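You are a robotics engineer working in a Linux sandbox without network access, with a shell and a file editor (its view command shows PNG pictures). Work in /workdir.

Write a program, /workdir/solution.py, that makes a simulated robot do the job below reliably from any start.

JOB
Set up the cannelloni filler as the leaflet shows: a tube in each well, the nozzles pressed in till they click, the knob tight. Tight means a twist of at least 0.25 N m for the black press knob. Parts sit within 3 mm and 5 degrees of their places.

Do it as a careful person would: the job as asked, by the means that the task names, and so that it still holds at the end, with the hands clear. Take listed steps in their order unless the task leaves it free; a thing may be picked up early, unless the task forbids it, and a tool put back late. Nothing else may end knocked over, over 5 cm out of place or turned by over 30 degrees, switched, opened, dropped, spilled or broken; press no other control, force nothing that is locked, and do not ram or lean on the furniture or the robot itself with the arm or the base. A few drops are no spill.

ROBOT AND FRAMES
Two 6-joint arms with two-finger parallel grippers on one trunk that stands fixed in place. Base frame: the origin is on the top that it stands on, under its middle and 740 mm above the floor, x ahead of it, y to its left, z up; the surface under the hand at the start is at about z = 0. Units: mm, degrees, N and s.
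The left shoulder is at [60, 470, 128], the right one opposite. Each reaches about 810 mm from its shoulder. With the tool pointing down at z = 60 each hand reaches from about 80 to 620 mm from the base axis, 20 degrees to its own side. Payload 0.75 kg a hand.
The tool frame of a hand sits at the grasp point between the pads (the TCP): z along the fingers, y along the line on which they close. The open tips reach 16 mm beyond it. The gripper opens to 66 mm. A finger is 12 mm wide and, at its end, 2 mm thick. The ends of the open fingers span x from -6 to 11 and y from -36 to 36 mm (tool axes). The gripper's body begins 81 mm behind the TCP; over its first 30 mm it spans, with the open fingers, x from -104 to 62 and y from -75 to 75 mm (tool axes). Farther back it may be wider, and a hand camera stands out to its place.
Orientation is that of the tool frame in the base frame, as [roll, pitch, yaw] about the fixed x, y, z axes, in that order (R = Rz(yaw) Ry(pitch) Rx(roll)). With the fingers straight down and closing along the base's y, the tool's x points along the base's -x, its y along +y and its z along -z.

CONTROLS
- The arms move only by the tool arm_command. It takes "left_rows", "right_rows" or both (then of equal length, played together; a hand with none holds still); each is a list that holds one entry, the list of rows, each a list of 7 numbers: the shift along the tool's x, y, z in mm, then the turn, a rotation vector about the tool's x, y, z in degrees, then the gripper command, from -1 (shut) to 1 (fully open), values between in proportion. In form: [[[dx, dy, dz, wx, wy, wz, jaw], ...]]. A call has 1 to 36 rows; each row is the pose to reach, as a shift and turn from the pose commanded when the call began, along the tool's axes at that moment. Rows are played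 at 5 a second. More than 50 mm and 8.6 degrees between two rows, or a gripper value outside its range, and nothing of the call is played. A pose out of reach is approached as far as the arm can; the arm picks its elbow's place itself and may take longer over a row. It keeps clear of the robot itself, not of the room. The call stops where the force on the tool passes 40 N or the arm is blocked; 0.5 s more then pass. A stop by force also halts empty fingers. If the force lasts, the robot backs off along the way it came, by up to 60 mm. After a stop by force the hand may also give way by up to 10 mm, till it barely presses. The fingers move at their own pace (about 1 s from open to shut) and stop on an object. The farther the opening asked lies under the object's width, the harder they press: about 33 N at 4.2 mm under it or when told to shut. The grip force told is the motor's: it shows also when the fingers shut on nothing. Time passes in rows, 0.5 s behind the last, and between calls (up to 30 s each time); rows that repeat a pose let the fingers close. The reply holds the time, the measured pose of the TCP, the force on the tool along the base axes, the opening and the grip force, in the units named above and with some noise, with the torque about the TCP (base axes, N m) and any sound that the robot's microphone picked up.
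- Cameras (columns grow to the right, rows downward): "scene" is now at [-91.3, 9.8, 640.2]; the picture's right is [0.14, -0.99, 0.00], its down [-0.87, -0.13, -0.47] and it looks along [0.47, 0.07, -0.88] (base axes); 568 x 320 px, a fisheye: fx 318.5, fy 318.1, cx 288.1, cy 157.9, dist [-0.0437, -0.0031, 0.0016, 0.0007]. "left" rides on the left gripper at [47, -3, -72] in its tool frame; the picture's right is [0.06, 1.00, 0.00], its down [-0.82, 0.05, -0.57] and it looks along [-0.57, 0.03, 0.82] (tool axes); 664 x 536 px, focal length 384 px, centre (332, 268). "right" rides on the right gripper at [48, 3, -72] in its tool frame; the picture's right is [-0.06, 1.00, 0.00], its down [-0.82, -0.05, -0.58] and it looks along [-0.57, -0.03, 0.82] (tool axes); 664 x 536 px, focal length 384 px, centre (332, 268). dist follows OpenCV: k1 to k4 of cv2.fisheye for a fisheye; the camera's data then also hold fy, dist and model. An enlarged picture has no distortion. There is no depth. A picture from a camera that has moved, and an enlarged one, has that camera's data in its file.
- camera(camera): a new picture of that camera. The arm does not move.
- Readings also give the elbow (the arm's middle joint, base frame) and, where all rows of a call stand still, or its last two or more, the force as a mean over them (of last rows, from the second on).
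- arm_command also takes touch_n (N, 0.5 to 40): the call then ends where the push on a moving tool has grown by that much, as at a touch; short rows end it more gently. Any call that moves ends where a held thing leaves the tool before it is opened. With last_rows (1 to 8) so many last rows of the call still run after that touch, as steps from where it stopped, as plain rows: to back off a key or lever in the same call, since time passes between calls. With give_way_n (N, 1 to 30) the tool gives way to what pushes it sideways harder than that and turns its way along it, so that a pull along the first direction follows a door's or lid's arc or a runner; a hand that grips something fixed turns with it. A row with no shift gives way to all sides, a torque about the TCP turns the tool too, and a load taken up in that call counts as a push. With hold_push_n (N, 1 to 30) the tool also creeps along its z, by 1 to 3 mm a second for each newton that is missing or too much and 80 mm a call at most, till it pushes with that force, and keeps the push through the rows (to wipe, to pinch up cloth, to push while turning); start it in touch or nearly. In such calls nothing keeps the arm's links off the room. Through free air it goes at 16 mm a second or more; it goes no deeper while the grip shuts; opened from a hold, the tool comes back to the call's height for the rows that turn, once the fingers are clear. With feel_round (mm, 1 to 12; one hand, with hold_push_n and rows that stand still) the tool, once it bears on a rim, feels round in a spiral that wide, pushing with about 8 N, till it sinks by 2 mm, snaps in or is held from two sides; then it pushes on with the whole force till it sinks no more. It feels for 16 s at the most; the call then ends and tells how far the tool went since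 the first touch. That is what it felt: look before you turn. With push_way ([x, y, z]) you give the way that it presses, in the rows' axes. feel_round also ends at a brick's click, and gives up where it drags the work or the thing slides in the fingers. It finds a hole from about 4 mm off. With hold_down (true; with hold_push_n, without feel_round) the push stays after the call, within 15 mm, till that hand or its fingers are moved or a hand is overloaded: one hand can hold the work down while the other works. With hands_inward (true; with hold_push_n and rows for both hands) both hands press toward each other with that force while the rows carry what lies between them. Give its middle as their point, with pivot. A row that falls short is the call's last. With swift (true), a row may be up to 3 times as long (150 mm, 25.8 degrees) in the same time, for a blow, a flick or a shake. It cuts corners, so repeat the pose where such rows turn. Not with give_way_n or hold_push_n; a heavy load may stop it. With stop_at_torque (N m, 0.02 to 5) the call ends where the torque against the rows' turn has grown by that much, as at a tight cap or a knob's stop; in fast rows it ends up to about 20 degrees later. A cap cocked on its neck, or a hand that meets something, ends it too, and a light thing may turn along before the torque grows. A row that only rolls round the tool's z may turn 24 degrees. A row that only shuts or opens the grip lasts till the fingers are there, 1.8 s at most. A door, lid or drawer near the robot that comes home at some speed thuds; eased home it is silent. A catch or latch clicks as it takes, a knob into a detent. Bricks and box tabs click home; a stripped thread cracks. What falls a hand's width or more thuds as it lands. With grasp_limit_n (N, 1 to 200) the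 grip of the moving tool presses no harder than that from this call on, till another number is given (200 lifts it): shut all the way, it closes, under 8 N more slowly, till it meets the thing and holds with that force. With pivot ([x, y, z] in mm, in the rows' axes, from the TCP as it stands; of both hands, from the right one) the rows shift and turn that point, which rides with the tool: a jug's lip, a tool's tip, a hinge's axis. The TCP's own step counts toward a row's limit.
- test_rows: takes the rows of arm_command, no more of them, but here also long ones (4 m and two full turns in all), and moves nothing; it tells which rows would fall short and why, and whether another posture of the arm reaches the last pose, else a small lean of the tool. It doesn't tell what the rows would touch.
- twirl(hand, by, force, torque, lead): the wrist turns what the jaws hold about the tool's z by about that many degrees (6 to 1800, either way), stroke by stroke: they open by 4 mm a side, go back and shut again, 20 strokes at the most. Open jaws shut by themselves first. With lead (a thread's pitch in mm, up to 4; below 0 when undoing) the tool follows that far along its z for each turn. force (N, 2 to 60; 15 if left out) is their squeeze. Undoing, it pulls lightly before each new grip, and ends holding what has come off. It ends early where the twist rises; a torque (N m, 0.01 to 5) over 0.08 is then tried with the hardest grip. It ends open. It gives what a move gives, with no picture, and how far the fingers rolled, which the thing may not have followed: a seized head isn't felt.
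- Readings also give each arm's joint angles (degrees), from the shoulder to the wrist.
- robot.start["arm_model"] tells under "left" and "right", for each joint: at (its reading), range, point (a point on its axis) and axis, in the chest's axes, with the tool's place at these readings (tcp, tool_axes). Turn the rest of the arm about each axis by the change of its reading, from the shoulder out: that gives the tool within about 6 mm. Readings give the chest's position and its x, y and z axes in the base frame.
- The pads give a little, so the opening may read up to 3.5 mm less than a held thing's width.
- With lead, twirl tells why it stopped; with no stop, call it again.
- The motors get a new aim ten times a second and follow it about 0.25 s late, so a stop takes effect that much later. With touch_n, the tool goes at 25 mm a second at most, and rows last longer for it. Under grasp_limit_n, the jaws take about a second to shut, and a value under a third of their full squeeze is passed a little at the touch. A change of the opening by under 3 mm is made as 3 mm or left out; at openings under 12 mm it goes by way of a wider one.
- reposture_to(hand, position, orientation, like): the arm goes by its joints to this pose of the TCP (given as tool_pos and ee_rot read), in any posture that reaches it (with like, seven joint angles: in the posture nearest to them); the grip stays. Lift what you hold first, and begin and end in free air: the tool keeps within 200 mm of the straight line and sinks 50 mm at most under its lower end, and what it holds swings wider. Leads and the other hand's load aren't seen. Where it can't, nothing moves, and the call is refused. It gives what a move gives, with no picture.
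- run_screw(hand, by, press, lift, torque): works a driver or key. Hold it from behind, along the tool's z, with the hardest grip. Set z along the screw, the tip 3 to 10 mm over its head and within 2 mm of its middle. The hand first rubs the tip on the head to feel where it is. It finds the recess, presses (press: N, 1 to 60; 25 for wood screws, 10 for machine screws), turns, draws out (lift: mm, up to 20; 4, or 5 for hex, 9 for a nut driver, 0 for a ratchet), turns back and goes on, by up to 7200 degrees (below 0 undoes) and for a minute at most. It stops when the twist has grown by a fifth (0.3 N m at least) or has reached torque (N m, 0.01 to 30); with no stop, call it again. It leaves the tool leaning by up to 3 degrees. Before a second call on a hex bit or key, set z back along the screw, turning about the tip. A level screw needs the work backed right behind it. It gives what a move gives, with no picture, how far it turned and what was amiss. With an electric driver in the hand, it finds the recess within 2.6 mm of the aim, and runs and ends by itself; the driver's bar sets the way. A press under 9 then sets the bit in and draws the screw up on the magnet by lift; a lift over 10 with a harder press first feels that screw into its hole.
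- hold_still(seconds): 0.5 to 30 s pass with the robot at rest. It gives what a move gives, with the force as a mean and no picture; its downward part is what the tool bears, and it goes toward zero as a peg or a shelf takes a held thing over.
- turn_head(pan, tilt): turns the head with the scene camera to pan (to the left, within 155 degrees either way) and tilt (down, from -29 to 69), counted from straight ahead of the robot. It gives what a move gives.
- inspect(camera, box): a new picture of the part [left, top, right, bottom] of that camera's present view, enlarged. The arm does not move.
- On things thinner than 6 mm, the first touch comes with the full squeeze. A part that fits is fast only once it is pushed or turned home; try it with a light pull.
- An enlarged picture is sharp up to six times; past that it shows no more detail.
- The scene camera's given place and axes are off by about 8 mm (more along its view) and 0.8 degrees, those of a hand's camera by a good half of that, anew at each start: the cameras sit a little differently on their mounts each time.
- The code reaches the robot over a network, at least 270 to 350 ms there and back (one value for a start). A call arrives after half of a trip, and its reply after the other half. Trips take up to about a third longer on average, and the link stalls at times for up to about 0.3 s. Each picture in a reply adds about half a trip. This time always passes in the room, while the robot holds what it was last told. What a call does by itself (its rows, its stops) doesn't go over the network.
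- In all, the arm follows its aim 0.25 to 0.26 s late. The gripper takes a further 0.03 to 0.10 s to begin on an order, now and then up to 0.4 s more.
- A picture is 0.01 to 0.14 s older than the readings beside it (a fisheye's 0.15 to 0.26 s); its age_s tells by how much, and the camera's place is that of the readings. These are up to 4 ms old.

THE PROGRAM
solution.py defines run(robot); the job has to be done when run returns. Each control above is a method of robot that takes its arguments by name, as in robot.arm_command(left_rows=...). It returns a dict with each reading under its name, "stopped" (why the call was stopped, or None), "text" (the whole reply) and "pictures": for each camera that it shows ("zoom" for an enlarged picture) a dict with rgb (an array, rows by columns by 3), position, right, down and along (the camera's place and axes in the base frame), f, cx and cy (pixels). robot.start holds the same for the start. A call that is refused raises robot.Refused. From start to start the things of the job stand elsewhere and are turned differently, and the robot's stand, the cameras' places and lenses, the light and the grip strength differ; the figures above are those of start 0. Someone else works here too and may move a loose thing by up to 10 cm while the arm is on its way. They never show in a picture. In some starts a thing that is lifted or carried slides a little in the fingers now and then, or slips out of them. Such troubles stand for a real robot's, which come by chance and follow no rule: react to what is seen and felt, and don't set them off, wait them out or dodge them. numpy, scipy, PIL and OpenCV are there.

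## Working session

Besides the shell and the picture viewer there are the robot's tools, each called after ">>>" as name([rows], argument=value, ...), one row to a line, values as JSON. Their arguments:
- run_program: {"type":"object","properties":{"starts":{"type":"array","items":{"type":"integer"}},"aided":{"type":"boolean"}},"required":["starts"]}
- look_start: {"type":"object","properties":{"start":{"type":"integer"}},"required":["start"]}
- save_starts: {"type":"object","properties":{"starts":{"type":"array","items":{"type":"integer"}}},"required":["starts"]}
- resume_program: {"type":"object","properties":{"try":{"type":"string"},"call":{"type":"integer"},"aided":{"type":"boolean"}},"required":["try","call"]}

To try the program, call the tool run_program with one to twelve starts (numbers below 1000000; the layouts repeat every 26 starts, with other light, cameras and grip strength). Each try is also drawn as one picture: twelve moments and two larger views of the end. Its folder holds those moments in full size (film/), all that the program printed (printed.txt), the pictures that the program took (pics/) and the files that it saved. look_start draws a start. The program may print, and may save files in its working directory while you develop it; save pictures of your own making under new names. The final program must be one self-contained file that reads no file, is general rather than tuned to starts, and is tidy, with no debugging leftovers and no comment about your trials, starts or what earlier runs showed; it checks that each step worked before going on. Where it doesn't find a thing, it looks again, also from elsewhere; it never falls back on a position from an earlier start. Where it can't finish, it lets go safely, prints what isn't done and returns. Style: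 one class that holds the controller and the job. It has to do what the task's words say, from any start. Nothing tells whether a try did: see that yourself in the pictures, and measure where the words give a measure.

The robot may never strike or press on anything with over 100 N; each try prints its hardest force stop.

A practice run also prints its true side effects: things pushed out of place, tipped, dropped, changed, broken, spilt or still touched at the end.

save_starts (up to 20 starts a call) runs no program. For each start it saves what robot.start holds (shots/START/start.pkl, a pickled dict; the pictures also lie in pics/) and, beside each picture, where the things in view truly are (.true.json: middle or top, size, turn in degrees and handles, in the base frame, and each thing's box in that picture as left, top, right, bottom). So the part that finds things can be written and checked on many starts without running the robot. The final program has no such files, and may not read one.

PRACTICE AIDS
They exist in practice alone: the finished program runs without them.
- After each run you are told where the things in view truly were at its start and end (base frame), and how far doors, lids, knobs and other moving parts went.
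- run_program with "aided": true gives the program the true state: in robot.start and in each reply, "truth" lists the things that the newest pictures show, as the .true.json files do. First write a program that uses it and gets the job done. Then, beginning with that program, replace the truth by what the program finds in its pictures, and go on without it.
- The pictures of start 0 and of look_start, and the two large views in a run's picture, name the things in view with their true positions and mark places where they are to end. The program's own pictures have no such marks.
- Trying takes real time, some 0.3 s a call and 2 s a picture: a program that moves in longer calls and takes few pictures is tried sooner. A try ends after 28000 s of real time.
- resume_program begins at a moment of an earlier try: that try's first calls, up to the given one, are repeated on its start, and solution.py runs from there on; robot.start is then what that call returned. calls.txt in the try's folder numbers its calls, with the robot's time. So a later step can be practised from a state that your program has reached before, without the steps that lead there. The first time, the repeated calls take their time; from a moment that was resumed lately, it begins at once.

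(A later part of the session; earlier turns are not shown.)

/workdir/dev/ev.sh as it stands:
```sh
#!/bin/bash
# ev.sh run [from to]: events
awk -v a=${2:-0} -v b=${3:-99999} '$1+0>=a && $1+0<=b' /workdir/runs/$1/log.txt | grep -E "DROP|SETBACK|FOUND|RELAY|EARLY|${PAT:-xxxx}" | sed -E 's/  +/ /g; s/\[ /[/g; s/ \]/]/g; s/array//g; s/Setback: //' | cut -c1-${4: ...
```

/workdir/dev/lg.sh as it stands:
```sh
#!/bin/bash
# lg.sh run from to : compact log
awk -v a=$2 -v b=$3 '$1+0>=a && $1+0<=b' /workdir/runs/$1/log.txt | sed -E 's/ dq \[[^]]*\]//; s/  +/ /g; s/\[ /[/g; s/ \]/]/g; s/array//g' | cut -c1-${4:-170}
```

>>> run_program(starts=[130,131,132,133,134,135,136,137,138,139,140,141], aided=true)

```text
start 130: the program ran to its end; ended at 1502 s after 619 calls; force stops 1, the hardest at 41 N; side effects: can barrel on the floor; picture: runs/040_start130/film.png
truly, at the start (base frame, mm): cannelloni tube middle [188.0, 134.0, 45.0], turned 156.0 degrees; cannelloni tube middle [390.0, 163.0, 45.0], turned -98.0 degrees; cannelloni tube middle [125.0, 296.0, 45.0], turned -52.0 degrees; cannelloni tube middle [295.0, 418.0, 45.0], turned -144.0 degrees; cannelloni tube middle [296.0, 527.0, 45.0], turned 85.0 degrees; cannelloni tube middle [188.0, 242.0, 45.0], turned 108.0 degrees; black spacer sleeve middle [163.0, -34.0, 48.0], turned 61.0 degrees; white nozzle disc middle [412.0, 295.0, 15.0], turned -95.0 degrees; clear barrel middle [286.0, -401.0, 28.0], turned 29.0 degrees; blue piston middle [435.0, -215.0, 20.0], turned -89.0 degrees; red nozzle middle [108.0, -78.0, 10.0], turned 87.0 degrees; red nozzle middle [486.0, -81.0, 10.0], turned -120.0 degrees; red nozzle middle [483.0, -431.0, 10.0], turned 107.0 degrees; red nozzle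 middle [554.0, -361.0, 10.0], turned -42.0 degrees; red nozzle middle [303.0, -271.0, 10.0], turned -156.0 degrees; red nozzle middle [181.0, -185.0, 10.0], turned -56.0 degrees
truly, at the end (base frame, mm): cannelloni tube middle [281.0, -16.0, 59.0], turned -132.0 degrees; cannelloni tube middle [282.0, 36.0, 59.0], turned 80.0 degrees; cannelloni tube middle [325.0, -41.0, 59.0], turned -24.0 degrees; white nozzle disc middle [325.0, 11.0, 125.0], turned -89.0 degrees; clear barrel middle [-1237.0, -587.0, -670.0], turned 40.0 degrees; blue piston middle [325.0, 11.0, 160.0], turned -15.0 degrees; red nozzle middle [282.0, -15.0, 111.0], turned -147.0 degrees; black press knob middle [325.0, 10.0, 189.0], turned 131.0 degrees; nozzle block middle [265.0, -190.0, 17.0], turned -90.0 degrees
[430] Setback: the right arm was stopped: let go for a test.
[445] Setback: the knob is not where it was.
[467] Setback: the knob slipped out.
[468] Setback: the left arm does not reach so far.
[482] Setback: the right arm was stopped: stopped in row 31 (right hand): the force on the tool passed its limit at 41 N (the readings are from after the st
[619] The filler is set up.
[619] placed 17 cpu 157 wall 2134

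start 131: the program ran to its end; ended at 2588 s after 764 calls; force stops 0; side effects: can knob on the floor; picture: runs/040_start131/film.png
truly, at the start (base frame, mm): cannelloni tube middle [79.0, -54.0, 45.0], turned 173.0 degrees; cannelloni tube middle [312.0, 338.0, 45.0], turned -42.0 degrees; cannelloni tube middle [156.0, 302.0, 45.0], turned -57.0 degrees; cannelloni tube middle [461.0, 287.0, 45.0], turned -176.0 degrees; cannelloni tube middle [255.0, 75.0, 45.0], turned -121.0 degrees; cannelloni tube middle [282.0, 155.0, 45.0], turned -162.0 degrees; black spacer sleeve middle [468.0, -10.0, 48.0], turned 44.0 degrees; white nozzle disc middle [418.0, 157.0, 15.0], turned -90.0 degrees; clear barrel middle [304.0, -600.0, 28.0], turned 115.0 degrees; blue piston middle [413.0, -285.0, 20.0], turned -157.0 degrees; red nozzle middle [164.0, 10.0, 10.0], turned 86.0 degrees; red nozzle middle [162.0, -381.0, 10.0], turned 85.0 degrees; red nozzle middle [80.0, -199.0, 10.0], turned -80.0 degrees; red nozzle middle [356.0, -412.0, 10.0], turned 116.0 degrees; red nozzle middle [131.0, -136.0, 10.0], turned 156.0 degrees; red nozzle middle [136.0, -203.0, 10.0], turned -64.0 degrees
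truly, at the end (base frame, mm): cannelloni tube middle [282.0, -65.0, 59.0], turned -23.0 degrees; cannelloni tube middle [326.0, -40.0, 59.0], turned 39.0 degrees; cannelloni tube middle [281.0, -115.0, 59.0], turned 97.0 degrees; white nozzle disc middle [325.0, -90.0, 125.0], turned 149.0 degrees; clear barrel middle [327.0, -90.0, 145.0], turned -5.0 degrees; blue piston middle [325.0, -90.0, 160.0], turned -173.0 degrees; red nozzle middle [326.0, -40.0, 111.0], turned 108.0 degrees; red nozzle middle [282.0, -114.0, 111.0], turned 166.0 degrees; red nozzle middle [282.0, -64.0, 111.0], turned 133.0 degrees; black press knob middle [-771.0, -657.0, -721.0], turned -118.0 degrees; nozzle block middle [265.0, -290.0, 17.0], turned -90.0 degrees; filler foot middle [325.0, -90.0, 99.0], turned -90.0 degrees
[327] Setback: the fingers missed the barrel.
[385] Setback: the right arm was stopped: let go for a test.
[436] Setback: the right arm was stopped: stopped in row 5 (right hand): the held thing left the tool; the commanded pose is now the measured one.
[520] Setback: no knob is to be found.
[602] Setback: no knob is to be found.
[686] Setback: no knob is to be found.
[763] Setback: no knob is to be found.
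[764] Not done: 1 knob, tightening.
[764] placed 16 cpu 649 wall 2864

start 132: the program ran to its end; ended at 1292 s after 558 calls; force stops 0; side effects: none; picture: runs/040_start132/film.png
truly, at the start (base frame, mm): cannelloni tube middle [421.0, 455.0, 45.0], turned -173.0 degrees; cannelloni tube middle [187.0, 211.0, 45.0], turned -168.0 degrees; cannelloni tube middle [360.0, 436.0, 45.0], turned 127.0 degrees; cannelloni tube middle [268.0, 380.0, 45.0], turned 0.0 degrees; cannelloni tube middle [278.0, 536.0, 45.0], turned -109.0 degrees; cannelloni tube middle [280.0, 180.0, 45.0], turned 109.0 degrees; black spacer sleeve middle [486.0, 53.0, 48.0], turned 136.0 degrees; white nozzle disc middle [470.0, 255.0, 15.0], turned -82.0 degrees; clear barrel middle [446.0, -449.0, 28.0], turned -125.0 degrees; blue piston middle [441.0, -235.0, 20.0], turned -85.0 degrees; red nozzle middle [107.0, 11.0, 10.0], turned 170.0 degrees; red nozzle middle [194.0, -41.0, 10.0], turned -30.0 degrees; red nozzle middle [156.0, 65.0, 10.0], turned -66.0 degrees; red nozzle middle [150.0, -113.0, 10.0], turned -2.0 degrees; red nozzle middle [463.0, -113.0, 10.0], turned 68.0 degrees; red nozzle middle [97.0, -192.0, 10.0], turned 11.0 degrees
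truly, at the end (base frame, mm): cannelloni tube middle [326.0, -41.0, 59.0], turned -128.0 degrees; cannelloni tube middle [281.0, -14.0, 59.0], turned 90.0 degrees; cannelloni tube middle [281.0, 36.0, 59.0], turned 97.0 degrees; white nozzle disc middle [325.0, 10.0, 125.0], turned 151.0 degrees; clear barrel middle [324.0, 10.0, 145.0], turned 25.0 degrees; blue piston middle [325.0, 11.0, 160.0], turned -160.0 degrees; red nozzle middle [282.0, -15.0, 111.0], turned -157.0 degrees; black press knob middle [325.0, 10.0, 189.0], turned -156.0 degrees; nozzle block middle [265.0, -190.0, 17.0], turned -90.0 degrees
[177] Setback: the disc is not where it was.
[255] LEANT the left wrist leant on something, up to 4 N
[256] LEANT the left wrist leant on something, up to 5 N
[257] LEANT the left wrist leant on something, up to 5 N
[258] LEANT the left wrist leant on something, up to 7 N
[259] LEANT the left wrist leant on something, up to 7 N
[260] LEANT the left wrist leant on something, up to 6 N
[261] LEANT the left wrist leant on something, up to 10 N
[435] Setback: the right arm was stopped: let go for a test.
[558] The filler is set up.
[558] placed 17 cpu 87 wall 2080

start 133: the program ran to its end; ended at 1308 s after 530 calls; force stops 0; side effects: none; picture: runs/040_start133/film.png
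truly, at the start (base frame, mm): cannelloni tube middle [297.0, 183.0, 45.0], turned -29.0 degrees; cannelloni tube middle [487.0, 285.0, 45.0], turned 92.0 degrees; cannelloni tube middle [153.0, 366.0, 45.0], turned -111.0 degrees; cannelloni tube middle [208.0, 269.0, 45.0], turned -135.0 degrees; cannelloni tube middle [375.0, 354.0, 45.0], turned 83.0 degrees; cannelloni tube middle [191.0, 48.0, 45.0], turned 81.0 degrees; black spacer sleeve middle [227.0, 189.0, 48.0], turned -63.0 degrees; white nozzle disc middle [425.0, 149.0, 15.0], turned -85.0 degrees; clear barrel middle [270.0, -490.0, 28.0], turned -70.0 degrees; blue piston middle [408.0, -282.0, 20.0], turned -89.0 degrees; red nozzle middle [142.0, -204.0, 10.0], turned 167.0 degrees; red nozzle middle [515.0, -459.0, 10.0], turned 50.0 degrees; red nozzle middle [162.0, -286.0, 10.0], turned 167.0 degrees; red nozzle middle [477.0, 12.0, 10.0], turned 43.0 degrees; red nozzle middle [295.0, 67.0, 10.0], turned 83.0 degrees; red nozzle middle [542.0, -342.0, 10.0], turned -85.0 degrees
truly, at the end (base frame, mm): 
[177] Setback: the disc is not where it was.
[464] Setback: the right arm was stopped: let go for a test.
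[478] Setback: the knob is not where it was.
[499] Setback: something is in the way of the fingers.
[511] Setback: no way to take a knob.
[515] Setback: no way to take a knob.
[518] Setback: no way to take a knob.
[521] Setback: no way to take a knob.
[524] Setback: no way to take a knob.
[527] Setback: no way to take a knob.
[530] Setback: no way to take a knob.
[530] Not done: 1 knob, tightening.
[530] placed 16 cpu 168 wall 1810

start 134: the program ran to its end; ended at 1305 s after 583 calls; force stops 0; side effects: none; picture: runs/040_start134/film.png
truly, at the start (base frame, mm): cannelloni tube middle [128.0, 173.0, 45.0], turned -30.0 degrees; cannelloni tube middle [397.0, 416.0, 45.0], turned 9.0 degrees; cannelloni tube middle [191.0, 478.0, 45.0], turned 31.0 degrees; cannelloni tube middle [215.0, 388.0, 45.0], turned 91.0 degrees; cannelloni tube middle [447.0, 135.0, 45.0], turned 174.0 degrees; cannelloni tube middle [194.0, 229.0, 45.0], turned -132.0 degrees; black spacer sleeve middle [265.0, 400.0, 48.0], turned -96.0 degrees; white nozzle disc middle [445.0, 245.0, 15.0], turned -90.0 degrees; clear barrel middle [295.0, -464.0, 28.0], turned -41.0 degrees; blue piston middle [431.0, -262.0, 20.0], turned -74.0 degrees; red nozzle middle [177.0, 130.0, 10.0], turned -107.0 degrees; red nozzle middle [135.0, -184.0, 10.0], turned -95.0 degrees; red nozzle middle [386.0, -126.0, 10.0], turned -98.0 degrees; red nozzle middle [157.0, -107.0, 10.0], turned -55.0 degrees; red nozzle middle [459.0, 51.0, 10.0], turned 149.0 degrees; red nozzle middle [500.0, -57.0, 10.0], turned 98.0 degrees
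truly, at the end (base frame, mm): cannelloni tube middle [282.0, 35.0, 59.0], turned -174.0 degrees; cannelloni tube middle [324.0, -41.0, 59.0], turned -87.0 degrees; cannelloni tube middle [282.0, -15.0, 59.0], turned -6.0 degrees; white nozzle disc middle [325.0, 10.0, 125.0], turned -91.0 degrees; clear barrel middle [326.0, 11.0, 145.0], turned -153.0 degrees; blue piston middle [324.0, 10.0, 160.0], turned -158.0 degrees; red nozzle middle [282.0, -14.0, 111.0], turned -157.0 degrees; black press knob middle [325.0, 10.0, 189.0], turned 38.0 degrees; nozzle block middle [265.0, -190.0, 17.0], turned -90.0 degrees
[456] Setback: the right arm was stopped: let go for a test.
[583] The filler is set up.
[583] placed 17 cpu 81 wall 2011

start 135: the program ran to its end; ended at 1237 s after 549 calls; force stops 0; side effects: none; picture: runs/040_start135/film.png
truly, at the start (base frame, mm): cannelloni tube middle [308.0, 113.0, 45.0], turned 180.0 degrees; cannelloni tube middle [166.0, 31.0, 45.0], turned -140.0 degrees; cannelloni tube middle [177.0, -53.0, 45.0], turned -126.0 degrees; cannelloni tube middle [216.0, 121.0, 45.0], turned -170.0 degrees; cannelloni tube middle [402.0, 308.0, 45.0], turned 1.0 degrees; cannelloni tube middle [144.0, 161.0, 45.0], turned -41.0 degrees; black spacer sleeve middle [502.0, 308.0, 48.0], turned 63.0 degrees; white nozzle disc middle [421.0, 172.0, 15.0], turned -92.0 degrees; clear barrel middle [430.0, -573.0, 28.0], turned 74.0 degrees; blue piston middle [412.0, -295.0, 20.0], turned -66.0 degrees; red nozzle middle [79.0, -320.0, 10.0], turned 126.0 degrees; red nozzle middle [93.0, -260.0, 10.0], turned -129.0 degrees; red nozzle middle [172.0, -153.0, 10.0], turned -35.0 degrees; red nozzle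 middle [387.0, 38.0, 10.0], turned -13.0 degrees; red nozzle middle [145.0, -317.0, 10.0], turned 100.0 degrees; red nozzle middle [154.0, -229.0, 10.0], turned 148.0 degrees
truly, at the end (base frame, mm): cannelloni tube middle [282.0, -116.0, 59.0], turned -90.0 degrees; cannelloni tube middle [282.0, -66.0, 59.0], turned -131.0 degrees; cannelloni tube middle [325.0, -41.0, 59.0], turned 23.0 degrees; white nozzle disc middle [325.0, -91.0, 125.0], turned 149.0 degrees; clear barrel middle [325.0, -90.0, 145.0], turned -97.0 degrees; blue piston middle [325.0, -91.0, 160.0], turned -86.0 degrees; red nozzle middle [282.0, -65.0, 111.0], turned 173.0 degrees; red nozzle middle [281.0, -115.0, 111.0], turned -145.0 degrees; red nozzle middle [325.0, -41.0, 111.0], turned 130.0 degrees; black press knob middle [325.0, -90.0, 189.0], turned 136.0 degrees; nozzle block middle [265.0, -290.0, 17.0], turned -90.0 degrees; filler foot middle [325.0, -90.0, 99.0], turned -90.0 degrees
[434] Setback: the right arm was stopped: let go for a test.
[549] The filler is set up.
[549] placed 17 cpu 83 wall 1910

start 136: the program ran to its end; ended at 1196 s after 515 calls; force stops 0; side effects: none; picture: runs/040_start136/film.png
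truly, at the start (base frame, mm): cannelloni tube middle [245.0, 228.0, 45.0], turned -26.0 degrees; cannelloni tube middle [115.0, -116.0, 45.0], turned 5.0 degrees; cannelloni tube middle [249.0, 293.0, 45.0], turned -150.0 degrees; cannelloni tube middle [378.0, 56.0, 45.0], turned 100.0 degrees; cannelloni tube middle [299.0, 114.0, 45.0], turned -50.0 degrees; cannelloni tube middle [490.0, -4.0, 45.0], turned 131.0 degrees; black spacer sleeve middle [418.0, 125.0, 48.0], turned -109.0 degrees; white nozzle disc middle [492.0, 279.0, 15.0], turned -7.0 degrees; clear barrel middle [320.0, -525.0, 28.0], turned -163.0 degrees; blue piston middle [443.0, -277.0, 20.0], turned 77.0 degrees; red nozzle middle [85.0, -247.0, 10.0], turned -164.0 degrees; red nozzle middle [259.0, 48.0, 10.0], turned -26.0 degrees; red nozzle middle [189.0, -114.0, 10.0], turned -172.0 degrees; red nozzle middle [463.0, -104.0, 10.0], turned 148.0 degrees; red nozzle middle [136.0, -332.0, 10.0], turned -161.0 degrees; red nozzle middle [469.0, -442.0, 10.0], turned 31.0 degrees
truly, at the end (base frame, mm): cannelloni tube middle [282.0, -115.0, 59.0], turned 66.0 degrees; cannelloni tube middle [324.0, -142.0, 59.0], turned -18.0 degrees; cannelloni tube middle [281.0, -65.0, 59.0], turned -107.0 degrees; cannelloni tube middle [367.0, -115.0, 59.0], turned -138.0 degrees; cannelloni tube middle [325.0, -40.0, 59.0], turned 52.0 degrees; white nozzle disc middle [325.0, -90.0, 125.0], turned 31.0 degrees; clear barrel middle [325.0, -90.0, 145.0], turned 74.0 degrees; blue piston middle [325.0, -90.0, 160.0], turned 66.0 degrees; red nozzle middle [325.0, -140.0, 111.0], turned -49.0 degrees; red nozzle middle [368.0, -65.0, 111.0], turned 81.0 degrees; red nozzle middle [324.0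, -40.0, 111.0], turned -175.0 degrees; red nozzle middle [282.0, -116.0, 111.0], turned -154.0 degrees; red nozzle middle [281.0, -66.0, 111.0], turned 149.0 degrees; black press knob middle [325.0, -90.0, 189.0], turned -117.0 degrees; nozzle block middle [265.0, -290.0, 17.0], turned -90.0 degrees; filler foot middle [325.0, -90.0, 99.0], turned -90.0 degrees
[515] The filler is set up.
[515] placed 17 cpu 74 wall 1745

start 137: the program ran to its end; ended at 1501 s after 576 calls; force stops 0; side effects: none; picture: runs/040_start137/film.png
truly, at the start (base frame, mm): cannelloni tube middle [370.0, 54.0, 45.0], turned 155.0 degrees; cannelloni tube middle [200.0, 58.0, 45.0], turned -161.0 degrees; cannelloni tube middle [177.0, 325.0, 45.0], turned -84.0 degrees; cannelloni tube middle [214.0, 276.0, 45.0], turned 113.0 degrees; cannelloni tube middle [406.0, 280.0, 45.0], turned -42.0 degrees; cannelloni tube middle [197.0, 224.0, 45.0], turned -160.0 degrees; black spacer sleeve middle [438.0, 106.0, 48.0], turned 65.0 degrees; white nozzle disc middle [561.0, 250.0, 15.0], turned -78.0 degrees; clear barrel middle [341.0, -483.0, 28.0], turned -34.0 degrees; blue piston middle [444.0, -290.0, 20.0], turned -85.0 degrees; red nozzle middle [466.0, -49.0, 10.0], turned -43.0 degrees; red nozzle middle [69.0, -326.0, 10.0], turned 37.0 degrees; red nozzle middle [508.0, -467.0, 10.0], turned 93.0 degrees; red nozzle middle [479.0, -153.0, 10.0], turned 116.0 degrees; red nozzle middle [196.0, -127.0, 10.0], turned 8.0 degrees; red nozzle middle [264.0, 49.0, 10.0], turned 178.0 degrees
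truly, at the end (base frame, mm): cannelloni tube middle [368.0, -114.0, 59.0], turned -141.0 degrees; cannelloni tube middle [324.0, -140.0, 59.0], turned -150.0 degrees; cannelloni tube middle [327.0, -40.0, 59.0], turned 91.0 degrees; cannelloni tube middle [282.0, -116.0, 59.0], turned -126.0 degrees; cannelloni tube middle [283.0, -66.0, 59.0], turned -100.0 degrees; black spacer sleeve middle [325.0, -90.0, 62.0], turned 135.0 degrees; white nozzle disc middle [325.0, -90.0, 125.0], turned -150.0 degrees; clear barrel middle [324.0, -90.0, 145.0], turned -178.0 degrees; blue piston middle [325.0, -90.0, 160.0], turned -95.0 degrees; red nozzle middle [282.0, -65.0, 111.0], turned 149.0 degrees; red nozzle middle [282.0, -115.0, 111.0], turned -160.0 degrees; red nozzle middle [325.0, -40.0, 111.0], turned 68.0 degrees; black press knob middle [393.0, -156.0, 20.0], turned 178.0 degrees; nozzle block middle [265.0, -290.0, 17.0], turned -90.0 degrees; filler foot middle [325.0, -90.0, 99.0], turned -90.0 degrees
[454] Setback: the right arm was stopped: let go for a test.
[534] Setback: no knob is to be found.
[554] Setback: no way to take a knob.
[558] Setback: no way to take a knob.
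[561] Setback: no way to take a knob.
[564] Setback: no way to take a knob.
[567] Setback: no way to take a knob.
[570] Setback: no way to take a knob.
[573] Setback: no way to take a knob.
[576] Setback: no way to take a knob.
[576] Not done: 1 knob, tightening.
[576] placed 16 cpu 244 wall 1775

start 138: the program ran to its end; ended at 1329 s after 581 calls; force stops 0; side effects: none; picture: runs/040_start138/film.png
truly, at the start (base frame, mm): cannelloni tube middle [355.0, 375.0, 45.0], turned 64.0 degrees; cannelloni tube middle [412.0, 474.0, 45.0], turned 98.0 degrees; cannelloni tube middle [44.0, 236.0, 45.0], turned 160.0 degrees; cannelloni tube middle [266.0, 426.0, 45.0], turned 133.0 degrees; cannelloni tube middle [272.0, 140.0, 45.0], turned 142.0 degrees; cannelloni tube middle [455.0, 375.0, 45.0], turned -23.0 degrees; black spacer sleeve middle [272.0, 190.0, 48.0], turned -96.0 degrees; white nozzle disc middle [433.0, 234.0, 15.0], turned -91.0 degrees; clear barrel middle [236.0, -397.0, 28.0], turned 17.0 degrees; blue piston middle [443.0, -174.0, 20.0], turned -91.0 degrees; red nozzle middle [124.0, -31.0, 10.0], turned -172.0 degrees; red nozzle middle [484.0, 14.0, 10.0], turned 76.0 degrees; red nozzle middle [480.0, -293.0, 10.0], turned -7.0 degrees; red nozzle middle [168.0, -126.0, 10.0], turned -67.0 degrees; red nozzle middle [390.0, -298.0, 10.0], turned -110.0 degrees; red nozzle middle [378.0, -383.0, 10.0], turned -161.0 degrees
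truly, at the end (base frame, mm): cannelloni tube middle [325.0, -40.0, 59.0], turned -164.0 degrees; cannelloni tube middle [281.0, 35.0, 59.0], turned -50.0 degrees; cannelloni tube middle [281.0, -16.0, 59.0], turned -126.0 degrees; white nozzle disc middle [325.0, 10.0, 125.0], turned -91.0 degrees; clear barrel middle [325.0, 10.0, 145.0], turned -118.0 degrees; blue piston middle [325.0, 10.0, 160.0], turned -165.0 degrees; red nozzle middle [282.0, -14.0, 111.0], turned -152.0 degrees; black press knob middle [325.0, 10.0, 189.0], turned -123.0 degrees; nozzle block middle [265.0, -190.0, 17.0], turned -90.0 degrees
[426] Setback: the right arm was stopped: let go for a test.
[581] The filler is set up.
[581] placed 17 cpu 101 wall 1995

start 139: the program ran to its end; ended at 1175 s after 532 calls; force stops 0; side effects: none; picture: runs/040_start139/film.png
truly, at the start (base frame, mm): cannelloni tube middle [149.0, 290.0, 45.0], turned 4.0 degrees; cannelloni tube middle [355.0, 120.0, 45.0], turned 91.0 degrees; cannelloni tube middle [208.0, 383.0, 45.0], turned 158.0 degrees; cannelloni tube middle [74.0, 313.0, 45.0], turned -174.0 degrees; cannelloni tube middle [306.0, 125.0, 45.0], turned 43.0 degrees; cannelloni tube middle [82.0, 12.0, 45.0], turned -153.0 degrees; black spacer sleeve middle [148.0, 146.0, 48.0], turned 107.0 degrees; white nozzle disc middle [407.0, 322.0, 15.0], turned -156.0 degrees; clear barrel middle [251.0, -502.0, 28.0], turned -43.0 degrees; blue piston middle [384.0, -247.0, 20.0], turned -88.0 degrees; red nozzle middle [36.0, -303.0, 10.0], turned -146.0 degrees; red nozzle middle [245.0, -363.0, 10.0], turned -58.0 degrees; red nozzle middle [118.0, -350.0, 10.0], turned -55.0 degrees; red nozzle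 middle [89.0, -100.0, 10.0], turned -106.0 degrees; red nozzle middle [431.0, -5.0, 10.0], turned -97.0 degrees; red nozzle middle [288.0, -227.0, 10.0], turned -88.0 degrees
truly, at the end (base frame, mm): cannelloni tube middle [231.0, -16.0, 59.0], turned 95.0 degrees; cannelloni tube middle [319.0, -15.0, 59.0], turned 102.0 degrees; cannelloni tube middle [274.0, 9.0, 59.0], turned -116.0 degrees; cannelloni tube middle [232.0, -66.0, 59.0], turned 82.0 degrees; cannelloni tube middle [319.0, -65.0, 59.0], turned 147.0 degrees; cannelloni tube middle [275.0, -91.0, 59.0], turned -171.0 degrees; white nozzle disc middle [275.0, -40.0, 125.0], turned -150.0 degrees; clear barrel middle [275.0, -39.0, 145.0], turned -158.0 degrees; blue piston middle [275.0, -40.0, 160.0], turned -104.0 degrees; red nozzle middle [275.0, -90.0, 111.0], turned -60.0 degrees; red nozzle middle [232.0, -66.0, 111.0], turned -130.0 degrees; red nozzle middle [318.0, -65.0, 111.0], turned -60.0 degrees; red nozzle middle [318.0, -15.0, 111.0], turned 10.0 degrees; red nozzle middle [274.0, 10.0, 111.0], turned 67.0 degrees; red nozzle middle [231.0, -16.0, 111.0], turned 140.0 degrees; black press knob middle [275.0, -40.0, 189.0], turned -91.0 degrees
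[144] Setback: the tube is not in its place.
[532] The filler is set up.
[532] placed 17 cpu 81 wall 1810

start 140: the program ran to its end; ended at 1269 s after 542 calls; force stops 0; side effects: none; picture: runs/040_start140/film.png
truly, at the start (base frame, mm): cannelloni tube middle [250.0, 121.0, 45.0], turned 70.0 degrees; cannelloni tube middle [408.0, 51.0, 45.0], turned -21.0 degrees; cannelloni tube middle [387.0, 353.0, 45.0], turned 83.0 degrees; cannelloni tube middle [258.0, 182.0, 45.0], turned 24.0 degrees; cannelloni tube middle [449.0, -20.0, 45.0], turned 12.0 degrees; cannelloni tube middle [110.0, 86.0, 45.0], turned 10.0 degrees; black spacer sleeve middle [167.0, -179.0, 48.0], turned 132.0 degrees; white nozzle disc middle [416.0, 210.0, 15.0], turned 15.0 degrees; clear barrel middle [236.0, -539.0, 28.0], turned 89.0 degrees; blue piston middle [446.0, -273.0, 20.0], turned -96.0 degrees; red nozzle middle [301.0, -409.0, 10.0], turned -47.0 degrees; red nozzle middle [271.0, 33.0, 10.0], turned -9.0 degrees; red nozzle middle [16.0, -249.0, 10.0], turned -111.0 degrees; red nozzle middle [147.0, -251.0, 10.0], turned 140.0 degrees; red nozzle middle [334.0, -254.0, 10.0], turned 114.0 degrees; red nozzle middle [112.0, -128.0, 10.0], turned 171.0 degrees
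truly, at the end (base frame, mm): cannelloni tube middle [280.0, -65.0, 59.0], turned -70.0 degrees; cannelloni tube middle [282.0, -115.0, 59.0], turned 109.0 degrees; cannelloni tube middle [326.0, -40.0, 59.0], turned 80.0 degrees; white nozzle disc middle [325.0, -91.0, 125.0], turned -89.0 degrees; clear barrel middle [324.0, -90.0, 145.0], turned -15.0 degrees; blue piston middle [325.0, -90.0, 160.0], turned -105.0 degrees; red nozzle middle [282.0, -116.0, 111.0], turned -154.0 degrees; red nozzle middle [281.0, -66.0, 111.0], turned 156.0 degrees; black press knob middle [325.0, -90.0, 189.0], turned 160.0 degrees; nozzle block middle [265.0, -290.0, 17.0], turned -90.0 degrees; filler foot middle [325.0, -90.0, 99.0], turned -90.0 degrees
[404] Setback: the right arm was stopped: let go for a test.
[542] The filler is set up.
[542] placed 17 cpu 113 wall 1919

start 141: the program ran to its end; ended at 1464 s after 637 calls; force stops 1, the hardest at 47 N; side effects: none; picture: runs/040_start141/film.png
truly, at the start (base frame, mm): cannelloni tube middle [395.0, 92.0, 45.0], turned 134.0 degrees; cannelloni tube middle [248.0, 336.0, 45.0], turned -177.0 degrees; cannelloni tube middle [84.0, 318.0, 45.0], turned -72.0 degrees; cannelloni tube middle [335.0, 344.0, 45.0], turned -42.0 degrees; cannelloni tube middle [262.0, 159.0, 45.0], turned -154.0 degrees; cannelloni tube middle [71.0, 165.0, 45.0], turned 177.0 degrees; black spacer sleeve middle [128.0, 194.0, 48.0], turned -10.0 degrees; white nozzle disc middle [458.0, 248.0, 15.0], turned -2.0 degrees; clear barrel middle [242.0, -520.0, 28.0], turned 111.0 degrees; blue piston middle [406.0, -271.0, 20.0], turned -97.0 degrees; red nozzle middle [360.0, -488.0, 10.0], turned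 -173.0 degrees; red nozzle middle [467.0, -112.0, 10.0], turned -52.0 degrees; red nozzle middle [95.0, -285.0, 10.0], turned 81.0 degrees; red nozzle middle [135.0, -47.0, 10.0], turned 155.0 degrees; red nozzle middle [420.0, -557.0, 10.0], turned -115.0 degrees; red nozzle middle [574.0, -361.0, 10.0], turned -32.0 degrees
truly, at the end (base frame, mm): cannelloni tube middle [283.0, -64.0, 59.0], turned -124.0 degrees; cannelloni tube middle [324.0, -36.0, 59.0], turned 66.0 degrees; cannelloni tube middle [286.0, -115.0, 59.0], turned 34.0 degrees; white nozzle disc middle [329.0, -86.0, 125.0], turned -87.0 degrees; clear barrel middle [191.0, 53.0, 71.0], turned -180.0 degrees; blue piston middle [329.0, -85.0, 160.0], turned -94.0 degrees; red nozzle middle [284.0, -64.0, 111.0], turned 148.0 degrees; red nozzle middle [326.0, -36.0, 111.0], turned 94.0 degrees; red nozzle middle [371.0, -58.0, 111.0], turned 76.0 degrees; red nozzle middle [287.0, -113.0, 111.0], turned -32.0 degrees; black press knob middle [328.0, -86.0, 189.0], turned -26.0 degrees; nozzle block middle [265.0, -290.0, 17.0], turned -90.0 degrees; filler foot middle [328.0, -86.0, 99.0], turned -86.0 degrees
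[479] Setback: the right arm was stopped: let go for a test.
[488] Setback: the knob is not where it was.
[513] Setback: the right arm was stopped: stopped in row 31 (right hand): the force on the tool passed its limit at 47 N (the readings are from after the st
[637] The filler is set up.
[637] placed 17 cpu 123 wall 2099
```

```bash
cd /workdir; bash dev/lg.sh 040_start130 428 490 230
```

```text
428 fit measure_grip knob share 0.81 n 91 [-0.1 0.1 0.1 -0.3 0. 0.3]
428 DROP knob row 27
430 travel/cross r 31 pad [319.2 12.4 223.6] err [0. 0. 0.] F [-6. -11.3 -6.3] w 53.8 0.0
430 SETBACK Setback: the right arm was stopped: let go for a test.
430 RECOVER Setback: the right arm was stopped: let go for a test.
431 park/cross l 3 pad [372.9 420.4 289.2] err [-1.2 -0.1 -0.4] F [-3.5 0.5 -2.7] w 33.4 0.1
432 restate left [9.0, -5.1, 0.0, 82.2, 0.0, 102.9, 9.3]
433 park/cross r 35 pad [375.7 -422.9 282.3] err [1.1 1.3 -3.5] F [5.9 1.4 3.7] w 0.0 24.4
434 restate right [8.9, -5.0, 0.0, 82.4, 0.0, 102.8, 9.1]
437 SURVEY bas[320 9 20] lea[532 -13 3] blo[260 -191 18]
439 travel/cross l 39 pad [480.8 85.8 211.4] err [0.4 0.5 1.5] F [-10.9 6.8 -4.7] w 66.0 0.0
440 CAND seated knob [319 13 199] t1 sh0.71 n24 q0.32;
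440 CAND perched knob [245 32 188] t53 sh0.69 n99 q0.42; [404 -35 142] t131 sh0.84 n68 q0.35; [398 -44 127] t48 sh0.89 n77 q0.32; [283 37 159] t179 sh0.93 n100 q0.39;
441 park/cross l 33 pad [374.1 420.2 288.2] err [0.1 -0.3 -1.4] F [5.8 -0.5 1.7] w 66.0 0.1
442 travel/cross r 17 pad [256. -62.7 388.3] err [-0.1 -1.6 -1.2] F [-2.2 -7.1 -6.7] w 65.9 0.0
443 CAND on_table knob [317 -176 19] t90 sh0.59 n37 q0.31; [316 -151 19] t90 sh0.72 n46 q0.39; [317 -196 19] t90 sh0.61 n40 q0.36; [317 -209 19] t90 sh0.66 n40 q0.34;
443 CAND perched knob [284 36 156] t178 sh0.92 n103 q0.68; [283 35 152] t2 sh0.81 n71 q0.54; [283 35 158] t179 sh0.80 n115 q0.54; [313 -150 56] t101 sh0.77 n113 q0.31; [318 -172 29] t100 sh0.74 n94 q0.40; [221 -138 57] t77 sh0.97 
443 FOUND knob [283.5 35.9 155.6] tilt 178 search 7s
443 TRUTH kno[287 38 157] t180
443 ADVANCE knob cpu 93 wall 1274
443 PLAN knob 0.5s ('right', ([283.3, 36.1, 165.1]), 'tilt 135', 'cost 7.6', 'RELAY', ([140. , 50.6, 22.4]))
444 travel/cross r 36 pad [306.1 15. 189.9] err [0.5 0.5 -0.1] F [10.1 10.4 3.] w 55.9 0.0
445 fit refit knob share 0.82 n 31 [1.2 -0.5 3.6 0.9 2. 0.7]
445 fit refit knob share 0.83 n 24 [1.4 0.2 -0.3 4.4 -2.7 -0.2]
445 SETBACK Setback: the knob is not where it was.
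445 RECOVER Setback: the knob is not where it was.
446 back_off/set_jaws r 3 pad [306.1 14.8 189.9] err [0. -0.2 -0.] F [10.5 10.2 1.9] w 64.9 0.1
447 back_off/glide r 7 pad [327.2 -6.3 222.6] err [-0.8 0.4 -0.2] F [-8.6 -8.4 -3.6] w 64.9 0.0
448 park/cross r 23 pad [374.3 -424.7 286.4] err [-0.3 -0.5 0.6] F [7.1 1.1 3.2] w 64.9 0.0
451 SURVEY bas[320 9 20] lea[532 -13 3] blo[260 -191 18]
452 travel/cross l 24 pad [422.3 137.2 187.1] err [0.5 1.1 -0.] F [-0.1 0.3 3.1] w 66.0 0.0
455 travel/cross l 50 pad [207.8 32.6 351.8] err [-0.3 -0.4 -1.4] F [0.5 -0.4 0.2] w 66.0 0.0
456 CAND perched knob [282 36 149] t7 sh0.74 n67 q0.57; [281 36 158] t179 sh0.74 n87 q0.47; [282 36 154] t179 sh0.75 n84 q0.59;
456 FOUND knob [282.2 35.8 153.8] tilt 179 search 11s
456 TRUTH kno[287 38 157] t180
456 ADVANCE knob cpu 115 wall 1344
456 PLAN knob 0.8s ('left', ([282. , 35.8, 163.3]), 'tilt 135', 'cost 9.8', 'RELAY', ([140. , 9.4, 22.4]))
457 travel/cross l 15 pad [289.2 66.9 186.1] err [-0.3 0.2 -1.1] F [5.1 -5.2 0.7] w 56.0 0.2
458 fit refit knob share 0.80 n 81 [-0.7 -1.7 3.6 0.6 1.4 0.8]
458 fit refit knob share 0.55 n 61 [-1. 2.4 1.3 -0.1 7.4 -5.1]
459 pick/glide l 5 pad [285.7 51.9 178.3] err [1.1 -0.1 0.9] F [0.2 -0.3 2.6] w 56.0 0.1
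460 pick/glide l 6 pad [281.5 35.4 159.1] err [-0. 1.3 0.2] F [-4.1 4.4 -0.2] w 56.0 0.1
461 settle/nudge l 3 pad [281.4 33.1 159.4] err [-0.1 -1. 0.3] F [-3.4 5. -0.3] w 56.0 0.0
462 pick/set_jaws l 3 pad [276.1 29.5 159.8] err [-5.3 -3.7 0.4] F [-5. 2.4 -1.3] w 43.5 31.3
463 lift/glide l 11 pad [279.5 33. 219.9] err [-1.9 -0.1 -4.8] F [1.6 -2. -4.8] w 43.5 30.9
464 fit measure_grip knob share 0.33 n 41 [-0. 0.1 -0.2 -0.1 -0.3 0.3]
464 fit measure_grip knob share 0.62 n 76 [-4.3 1.8 3.2 -1.6 -1.4 -1.4]
464 fit measure_grip knob share 0.54 n 71 [-1.4 -0.9 6.6 1.1 14.7 -7.3]
465 travel/cross l 35 pad [147.4 2.4 48.1] err [6. 0.6 2.5] F [2. -0.4 5.3] w 43.8 31.0
466 fit measure_grip knob share 0.66 n 81 [0.2 0.4 -0.4 -0.6 -0.9 0.1]
466 fit measure_grip knob share 0.77 n 96 [1.1 0.3 -1.9 -3.6 -0.4 -2.6]
467 lay/glide l 7 pad [153. -1.6 33.6] err [11.4 -3.2 8.2] F [5.5 4.2 11.9] w 44.1 31.5
467 SETBACK Setback: the knob slipped out.
467 RECOVER Setback: the knob slipped out.
468 TEXT arm_command None left hand out of reach, approached as far as the arm can: row 1 (row 1: the arm can't take that pose from this posture; short by 0.0 mm and 5.0 degrees)
468 back_off/set_jaws l 3 pad [153.6 -1.8 35.4] err [0. 0. 0.] F [-1.1 -0.4 -0.1] w 53.4 0.5
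468 SETBACK Setback: the left arm does not reach so far.
468 RECOVER Setback: the left arm does not reach so far.
469 back_off/set_jaws l 3 pad [153.7 -1.8 35.3] err [0.1 0. -0.1] F [0.8 0.6 -0.5] w 62.4 0.3
470 back_off/glide l 7 pad [136.9 30.1 51.1] err [-19. 4.6 -19.8] F [1.4 -5.7 -3.3] w 62.4 0.1
471 park/cross l 22 pad [355. 425.7 267.] err [-19. 5.2 -22.6] F [1.4 -0.3 -2.8] w 62.4 0.2
472 restate left [8.9, -5.0, 0.0, 82.1, -0.3, 103.1, 9.0]
475 CAND on_table knob [89 -13 19] t90 sh0.73 n101 q0.33;
475 CAND on_table knob [100 -7 19] t90 sh0.69 n94 q0.39;
475 SURVEY bas[320 9 20] lea[532 -13 3] blo[260 -191 18]
477 travel/cross l 39 pad [481.3 84.1 211.5] err [0.9 -1.2 1.6] F [3.9 -1.9 2.3] w 66.0 0.1
478 CAND perched knob [245 49 171] t73 sh0.73 n104 q0.48; [272 58 188] t105 sh0.67 n93 q0.46; [288 62 192] t101 sh0.74 n102 q0.50; [254 53 186] t103 sh0.68 n94 q0.43; [240 52 171] t101 sh0.70 n99 q0.46; [281 62 180] t98 sh0.75 n10
479 park/cross l 33 pad [375.8 421.1 288.7] err [1.7 0.6 -0.9] F [7.9 -0.8 3.4] w 66.0 0.0
480 travel/cross r 17 pad [173.8 -104.5 200.1] err [0.5 -0.7 0.1] F [3.4 3.8 0.7] w 64.9 0.1
481 CAND on_table knob [95 -9 19] t90 sh0.78 n94 q0.57; [97 -14 19] t90 sh0.60 n81 q0.41;
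481 CAND perched knob [305 -169 57] t118 sh0.91 n73 q0.63; [313 -168 43] t118 sh1.00 n41 q0.92; [319 -177 32] t118 sh0.96 n26 q0.50;
481 fit refit knob share 0.43 n 52 [-2.9 4.1 -3. -2.7 1.9 11.9]
481 fit refit knob share 0.32 n 32 [-5.8 4.8 -0.7 -1.5 4.2 3.1]
481 FOUND knob [94.8 -9.2 19.2] tilt 90 search 5s
481 TRUTH kno[100 -10 23] t90
481 ADVANCE knob cpu 139 wall 1476
481 PLAN knob 0.8s ('right', ([90.9, -0.5, 19.2]), 'tilt 30', 'cost 14.6', 'RELAY', ([110., 120., 0.]))
482 TEXT arm_command stopped in row 31 (right hand): the force on the tool passed its limit at 41 N (the readings are from after the stop); the commanded pose is now the measured one stopped in row 31 (right hand): the force on th
482 travel/cross r 33 pad [115.5 -32.9 132.3] err [0. 0. 0.] F [-1.7 -2.4 3.2] w 56.3 1.4
482 SETBACK Setback: the right arm was stopped: stopped in row 31 (right hand): the force on the tool passed its limit at 41 N (the readings are from after the stop); the commanded pose is now the measured one.
482 RECOVER Setback: the right arm was stopped: stopped in row 31 (right hand): the force on the tool passed its limit at 41 N (the readings are from after the stop); the commanded pose is now the measured one.
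483 park/cross l 3 pad [375.1 420.3 287.9] err [1.1 -0.1 -1.6] F [7.3 -0.1 4.5] w 66.0 0.2
484 restate left [9.1, -4.7, 0.0, 82.1, -0.1, 102.9, 8.8]
485 park/cross r 20 pad [375.4 -421.7 287.9] err [0.8 2.4 2.1] F [0.6 -0.3 -4.7] w 56.3 0.1
486 restate right [8.9, -5.1, 0.0, 81.7, -0.2, 103.2, 8.7]
489 CAND on_table knob [91 -2 19] t90 sh0.70 n78 q0.37; [98 -1 19] t90 sh0.66 n73 q0.34; [101 1 19] t90 sh0.70 n82 q0.47;
489 CAND on_table knob [94 -3 19] t90 sh0.82 n112 q0.36;
489 CAND on_table knob [102 2 19] t90 sh0.76 n78 q0.39;
489 SURVEY bas[320 9 20] lea[532 -13 3] blo[260 -191 18]
490 travel/cross l 16 pad [101.5 112.5 185.2] err [2. 0.4 0.8] F [1.1 -5.2 1.8] w 66.0 0.0
```

```bash
cd /workdir && bash dev/lg.sh 040_start141 477 520 230
```

```text
477 settle/nudge r 3 pad [324.8 -90.4 215.7] err [-0.9 0.5 0.] F [-5.3 -5.7 -4.2] w 39.5 32.6
477 DROP knob row 2
479 lower/nudge r 6 pad [327.8 -92.3 205.6] err [0. 0. 0.] F [1.4 0.8 3.] w 53.6 0.1
479 SETBACK Setback: the right arm was stopped: let go for a test.
479 RECOVER Setback: the right arm was stopped: let go for a test.
480 park/cross l 3 pad [376.8 421.2 287.] err [0.9 2.7 -1.2] F [-0.6 0. -1.] w 33.4 0.1
481 restate left [8.8, -4.9, 0.0, 81.9, -0.1, 102.7, 9.1]
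482 park/cross r 15 pad [380.9 -414.2 285.3] err [1.2 0.8 -3.5] F [6.8 1. 3.6] w 0.0 26.0
483 restate right [9.0, -4.7, 0.0, 82.0, -0.2, 103.3, 8.9]
486 CAND on_table knob [429 -200 19] t90 sh0.72 n36 q0.38; [431 -195 19] t90 sh0.60 n21 q0.32; [450 -200 19] t90 sh0.67 n42 q0.34;
486 CAND on_table knob [432 -201 19] t90 sh0.72 n38 q0.37; [430 -193 19] t90 sh0.77 n40 q0.61; [448 -200 19] t90 sh0.70 n45 q0.33; [445 -195 19] t90 sh0.59 n30 q0.34;
486 FOUND knob [430. -193. 19.2] tilt 90 survey 5s
486 SURVEY bas[326 -89 20] lea[534 -90 5] blo[263 -290 18] kno[430 -193 19]
486 TRUTH
486 ADVANCE knob cpu 73 wall 1289
486 PLAN knob 0.8s ('right', ([433.8, -184.3, 19.2]), 'tilt 30', 'cost 12.5', 'RELAY', ([110., -120., 0.]))
487 travel/cross r 20 pad [417.8 -233.3 41.] err [0.9 -0.8 -0.3] F [0.6 -0.9 3.4] w 56.0 0.1
488 fit refit knob share 0.25 n 29 [1.7 3.4 -0.8 0.1 0.1 -1.9]
488 fit refit knob share 0.26 n 37 [1.7 4.7 0.4 -0.1 -0. -2.2]
488 SETBACK Setback: the knob is not where it was.
488 RECOVER Setback: the knob is not where it was.
489 park/cross r 20 pad [378.6 -414.9 287.8] err [-1.1 -0. -1.] F [-0.5 -0.8 -3.2] w 56.0 0.0
492 CAND on_table knob [427 -200 19] t90 sh0.73 n38 q0.42; [431 -195 19] t90 sh0.69 n24 q0.42; [450 -200 19] t90 sh0.61 n38 q0.31; [449 -196 19] t90 sh0.68 n36 q0.33;
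492 CAND on_table knob [431 -200 19] t90 sh0.67 n33 q0.46; [431 -194 19] t90 sh0.73 n24 q0.46; [452 -200 19] t90 sh0.63 n40 q0.32; [445 -195 19] t90 sh0.59 n30 q0.34;
492 SURVEY bas[326 -89 20] lea[534 -90 5] blo[263 -290 18]
493 travel/cross r 23 pad [425.9 -255.4 183.] err [-0.7 0.5 -0.] F [0.5 0.5 3.5] w 65.9 0.0
495 travel/cross r 35 pad [143.9 -627.5 223.6] err [-0.5 -0.3 1.4] F [3.1 -2. 3.1] w 65.9 0.0
498 travel/cross r 38 pad [640.9 -390.9 186.9] err [-0.8 -0.2 3.9] F [8.3 -1.2 1.8] w 65.9 0.0
500 travel/cross r 36 pad [605.3 -623.7 203.7] err [-0.6 0.6 -3.9] F [-8.5 1.8 -4.2] w 65.9 0.1
502 travel/cross r 20 pad [119.6 -648. 212.9] err [0. -3.5 1.4] F [2.6 -0.7 2.2] w 65.9 0.0
504 travel/cross r 18 pad [349.3 -182.7 354.1] err [0.7 0. -1.6] F [-5.1 -4.1 -5.6] w 65.9 0.1
505 CAND perched knob [376 -168 139] t79 sh0.71 n96 q0.49; [323 -135 153] t178 sh0.74 n83 q0.50; [379 -162 127] t96 sh0.71 n102 q0.31; [323 -270 42] t100 sh0.96 n143 q0.36; [324 -317 47] t99 sh1.00 n149 q0.37; [323 -285 43] t100 s
505 fit refit knob share 0.68 n 75 [-1.4 1.7 -14.6 -0.5 14.5 0.2]
505 fit refit knob share 0.12 n 13 [-1.6 2.6 2.3 -1.2 -2.2 9.4]
505 FOUND knob [323.3 -134.8 153.5] tilt 178 search 10s
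505 TRUTH
505 ADVANCE knob cpu 109 wall 1400
505 PLAN knob 0.7s ('right', ([323.5, -135.1, 163.]), 'tilt 144', 'cost 9.2', 'RELAY', ([163.4, -6.6, 22.4]))
506 travel/cross r 9 pad [300.1 -144.9 191.8] err [1. -0.9 -0.] F [2.1 7.3 0.9] w 56.0 0.2
507 fit refit knob share 0.81 n 92 [2.2 -1.6 1.9 -1.1 -2. 0.6]
507 fit refit knob share 0.79 n 71 [2.3 -1.6 -3.4 -0.7 -1.9 0.7]
508 pick/glide r 5 pad [311.5 -141.6 177.3] err [0.2 0.9 -0.4] F [-0.4 1.3 3.4] w 56.0 0.1
509 pick/glide r 6 pad [324.7 -136.7 157.8] err [-0.8 -0.2 1.] F [0.3 0.4 2.7] w 56.0 0.1
510 pick/set_jaws r 3 pad [327.8 -139.4 156.8] err [3. -2.7 -1.] F [0.6 0.2 1.7] w 43.9 32.9
511 lift/glide r 11 pad [324.7 -139.2 221.5] err [-0.1 -2.6 -3.8] F [0. 0.2 -5.7] w 43.7 32.9
512 fit measure_grip knob share 0.20 n 26 [0.2 -0.4 -0.1 -0.3 0. 0.1]
512 fit measure_grip knob share 0.90 n 116 [2.6 -1.4 1.6 2.3 -0.8 -3.9]
513 TEXT arm_command stopped in row 31 (right hand): the force on the tool passed its limit at 47 N (the readings are from after the stop); the commanded pose is now the measured one heard: thud | stopped in row 31 (right hand): t
513 travel/cross r 32 pad [230.9 -7.3 155.2] err [0. 0. 0.] F [-2.8 1.9 0.7] w 48.1 0.1
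513 SETBACK Setback: the right arm was stopped: stopped in row 31 (right hand): the force on the tool passed its limit at 47 N (the readings are from after the stop); the commanded pose is now the measured one.
513 RECOVER Setback: the right arm was stopped: stopped in row 31 (right hand): the force on the tool passed its limit at 47 N (the readings are from after the stop); the commanded pose is now the measured one.
514 park/cross l 3 pad [375.3 417.6 286.9] err [-0.6 -0.9 -1.3] F [7.3 -0.8 4.8] w 33.4 0.1
515 restate left [9.1, -5.0, 0.0, 82.3, 0.1, 103.1, 8.9]
516 park/cross r 16 pad [378.2 -425.5 290.3] err [-1.5 -10.6 1.5] F [0.1 0.5 -4.] w 0.0 26.0
517 restate right [8.6, -5.4, 0.0, 82.0, 0.3, 103.3, 8.8]
520 CAND on_table knob [89 -239 9] t0 sh0.96 n114 q1.02; [91 -241 10] t180 sh0.72 n103 q0.75;
520 CAND on_table knob [89 -239 9] t0 sh0.97 n115 q1.01; [91 -240 10] t180 sh0.74 n106 q0.76;
520 FOUND knob [89.3 -238.7 9.4] tilt 0 survey 5s
520 SURVEY bas[326 -89 20] lea[534 -90 5] blo[263 -290 18] kno[89 -239 9]
520 TRUTH
520 ADVANCE knob cpu 117 wall 1510
520 PLAN knob 0.1s ('right', ([89.3, -238.7, -0.1]), 'tilt 18', 'cost 6.0', 'slot', ([0., 0., 47.]))
```

```bash
cd /workdir && bash dev/lg.sh 040_start132 243 266 200; echo; bash dev/ev.sh 040_start132 170 270 200
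```

```text
243 park/cross r 13 pad [387.1 -421. 286.3] err [0.9 0.1 -0.7] F [8. 1.1 2.7] w 32.5 0.1
245 travel/cross l 42 pad [156.9 0.9 50.1] err [0.5 -0.1 0.3] F [-1.4 1.2 1.8] w 37.9 0.0
246 fit refit nozzle share 0.87 n 80 [-2.8 1.8 -1.1 0. 0.3 1.9]
246 fit refit nozzle share 0.86 n 96 [-2.5 1.9 -1.1 0.2 0.1 0.2]
247 pick/glide l 5 pad [142.4 4.4 34.4] err [-0. -1.6 0.8] F [5.4 -10.8 -2.5] w 37.9 0.2
248 pick/glide l 6 pad [125.4 7.3 14.1] err [-1.2 -1.2 1.] F [0.4 -2.2 2.2] w 37.9 0.1
249 settle/nudge l 3 pad [124.2 8.9 11.7] err [-2.4 0.5 -1.7] F [1.7 -3.8 1.3] w 37.9 0.0
250 settle/nudge l 3 pad [126.9 6.8 15.3] err [0.4 -1.7 2.2] F [1.6 -6.1 -3.5] w 37.9 0.1
251 settle/nudge l 3 pad [125.1 8.7 13.5] err [-1.4 0.2 0.4] F [0.7 -2.9 2.8] w 37.9 0.0
252 settle/nudge l 3 pad [124.9 8.2 13.] err [-1.7 -0.2 -0.8] F [-4.5 7.1 1.6] w 37.9 0.1
253 settle/nudge l 3 pad [124.8 8.3 13.1] err [-1.8 -0.1 0.1] F [-4.1 7.1 0.8] w 37.9 0.1
254 settle/nudge l 3 pad [124.8 7.7 13.1] err [-1.7 -0.9 0.] F [-2.6 1.5 2.3] w 37.9 0.1
255 TEXT arm_command None the left wrist leant on something, up to 4 N
255 settle/nudge l 3 pad [124.4 8.8 13.4] err [-2.1 0.3 0.3] F [3.1 -10.1 -1.3] w 37.9 0.1
256 TEXT arm_command None the left wrist leant on something, up to 5 N
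256 settle/nudge l 3 pad [124.2 8.6 13.6] err [-2.4 0.1 0.2] F [-2.1 -0.2 1.8] w 37.9 0.0
257 TEXT arm_command None the left wrist leant on something, up to 5 N
257 settle/nudge l 3 pad [124.1 8.3 13.7] err [-2.5 -0.1 -0.3] F [-5.2 6.7 1.2] w 37.9 0.1
258 TEXT arm_command None the left wrist leant on something, up to 7 N
258 settle/nudge l 3 pad [124.1 7.6 13.3] err [-2.4 -0.9 -0.5] F [-1.8 0.3 2.1] w 37.9 0.2
259 TEXT arm_command None the left wrist leant on something, up to 7 N
259 settle/nudge l 3 pad [124. 8.5 13.8] err [-2.5 0. 0.5] F [-0.2 -6.9 -3.4] w 37.9 0.1
260 TEXT arm_command None the left wrist leant on something, up to 6 N
260 pick/set_jaws l 3 pad [124.4 8.3 14.1] err [0.3 -0.2 0.3] F [1.3 -10.6 0.] w 22.8 25.9
261 TEXT arm_command None the left wrist leant on something, up to 10 N
261 lift/glide l 6 pad [146.7 15.7 35.1] err [22.7 7.2 -3.7] F [0.4 -0.2 -3.5] w 22.8 26.1
262 fit measure_grip nozzle share 0.95 n 96 [0.2 0.1 -0.6 1. 0.5 0.8]
264 travel/cross l 44 pad [331.7 59.5 167.5] err [0.6 -0.4 -1.1] F [3.8 -1.6 2.6] w 22.8 25.7
265 fit measure_grip nozzle share 0.92 n 93 [-0.1 0. 0.4 0.1 0.3 0.]
265 fit measure_disc disc share 0.98 n 214 [-0.2 0.3 -0.5 -0.1 0.1 -1.9]
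266 put/glide l 4 pad [331.5 61.2 159.9] err [-1.6 1.1 0.5] F [-5.7 4.9 -2.] w 22.8 26.0

177 SETBACK the disc is not where it was.
181 FOUND disc [559.3 237.5 14.5] tilt 0 survey 2s
```

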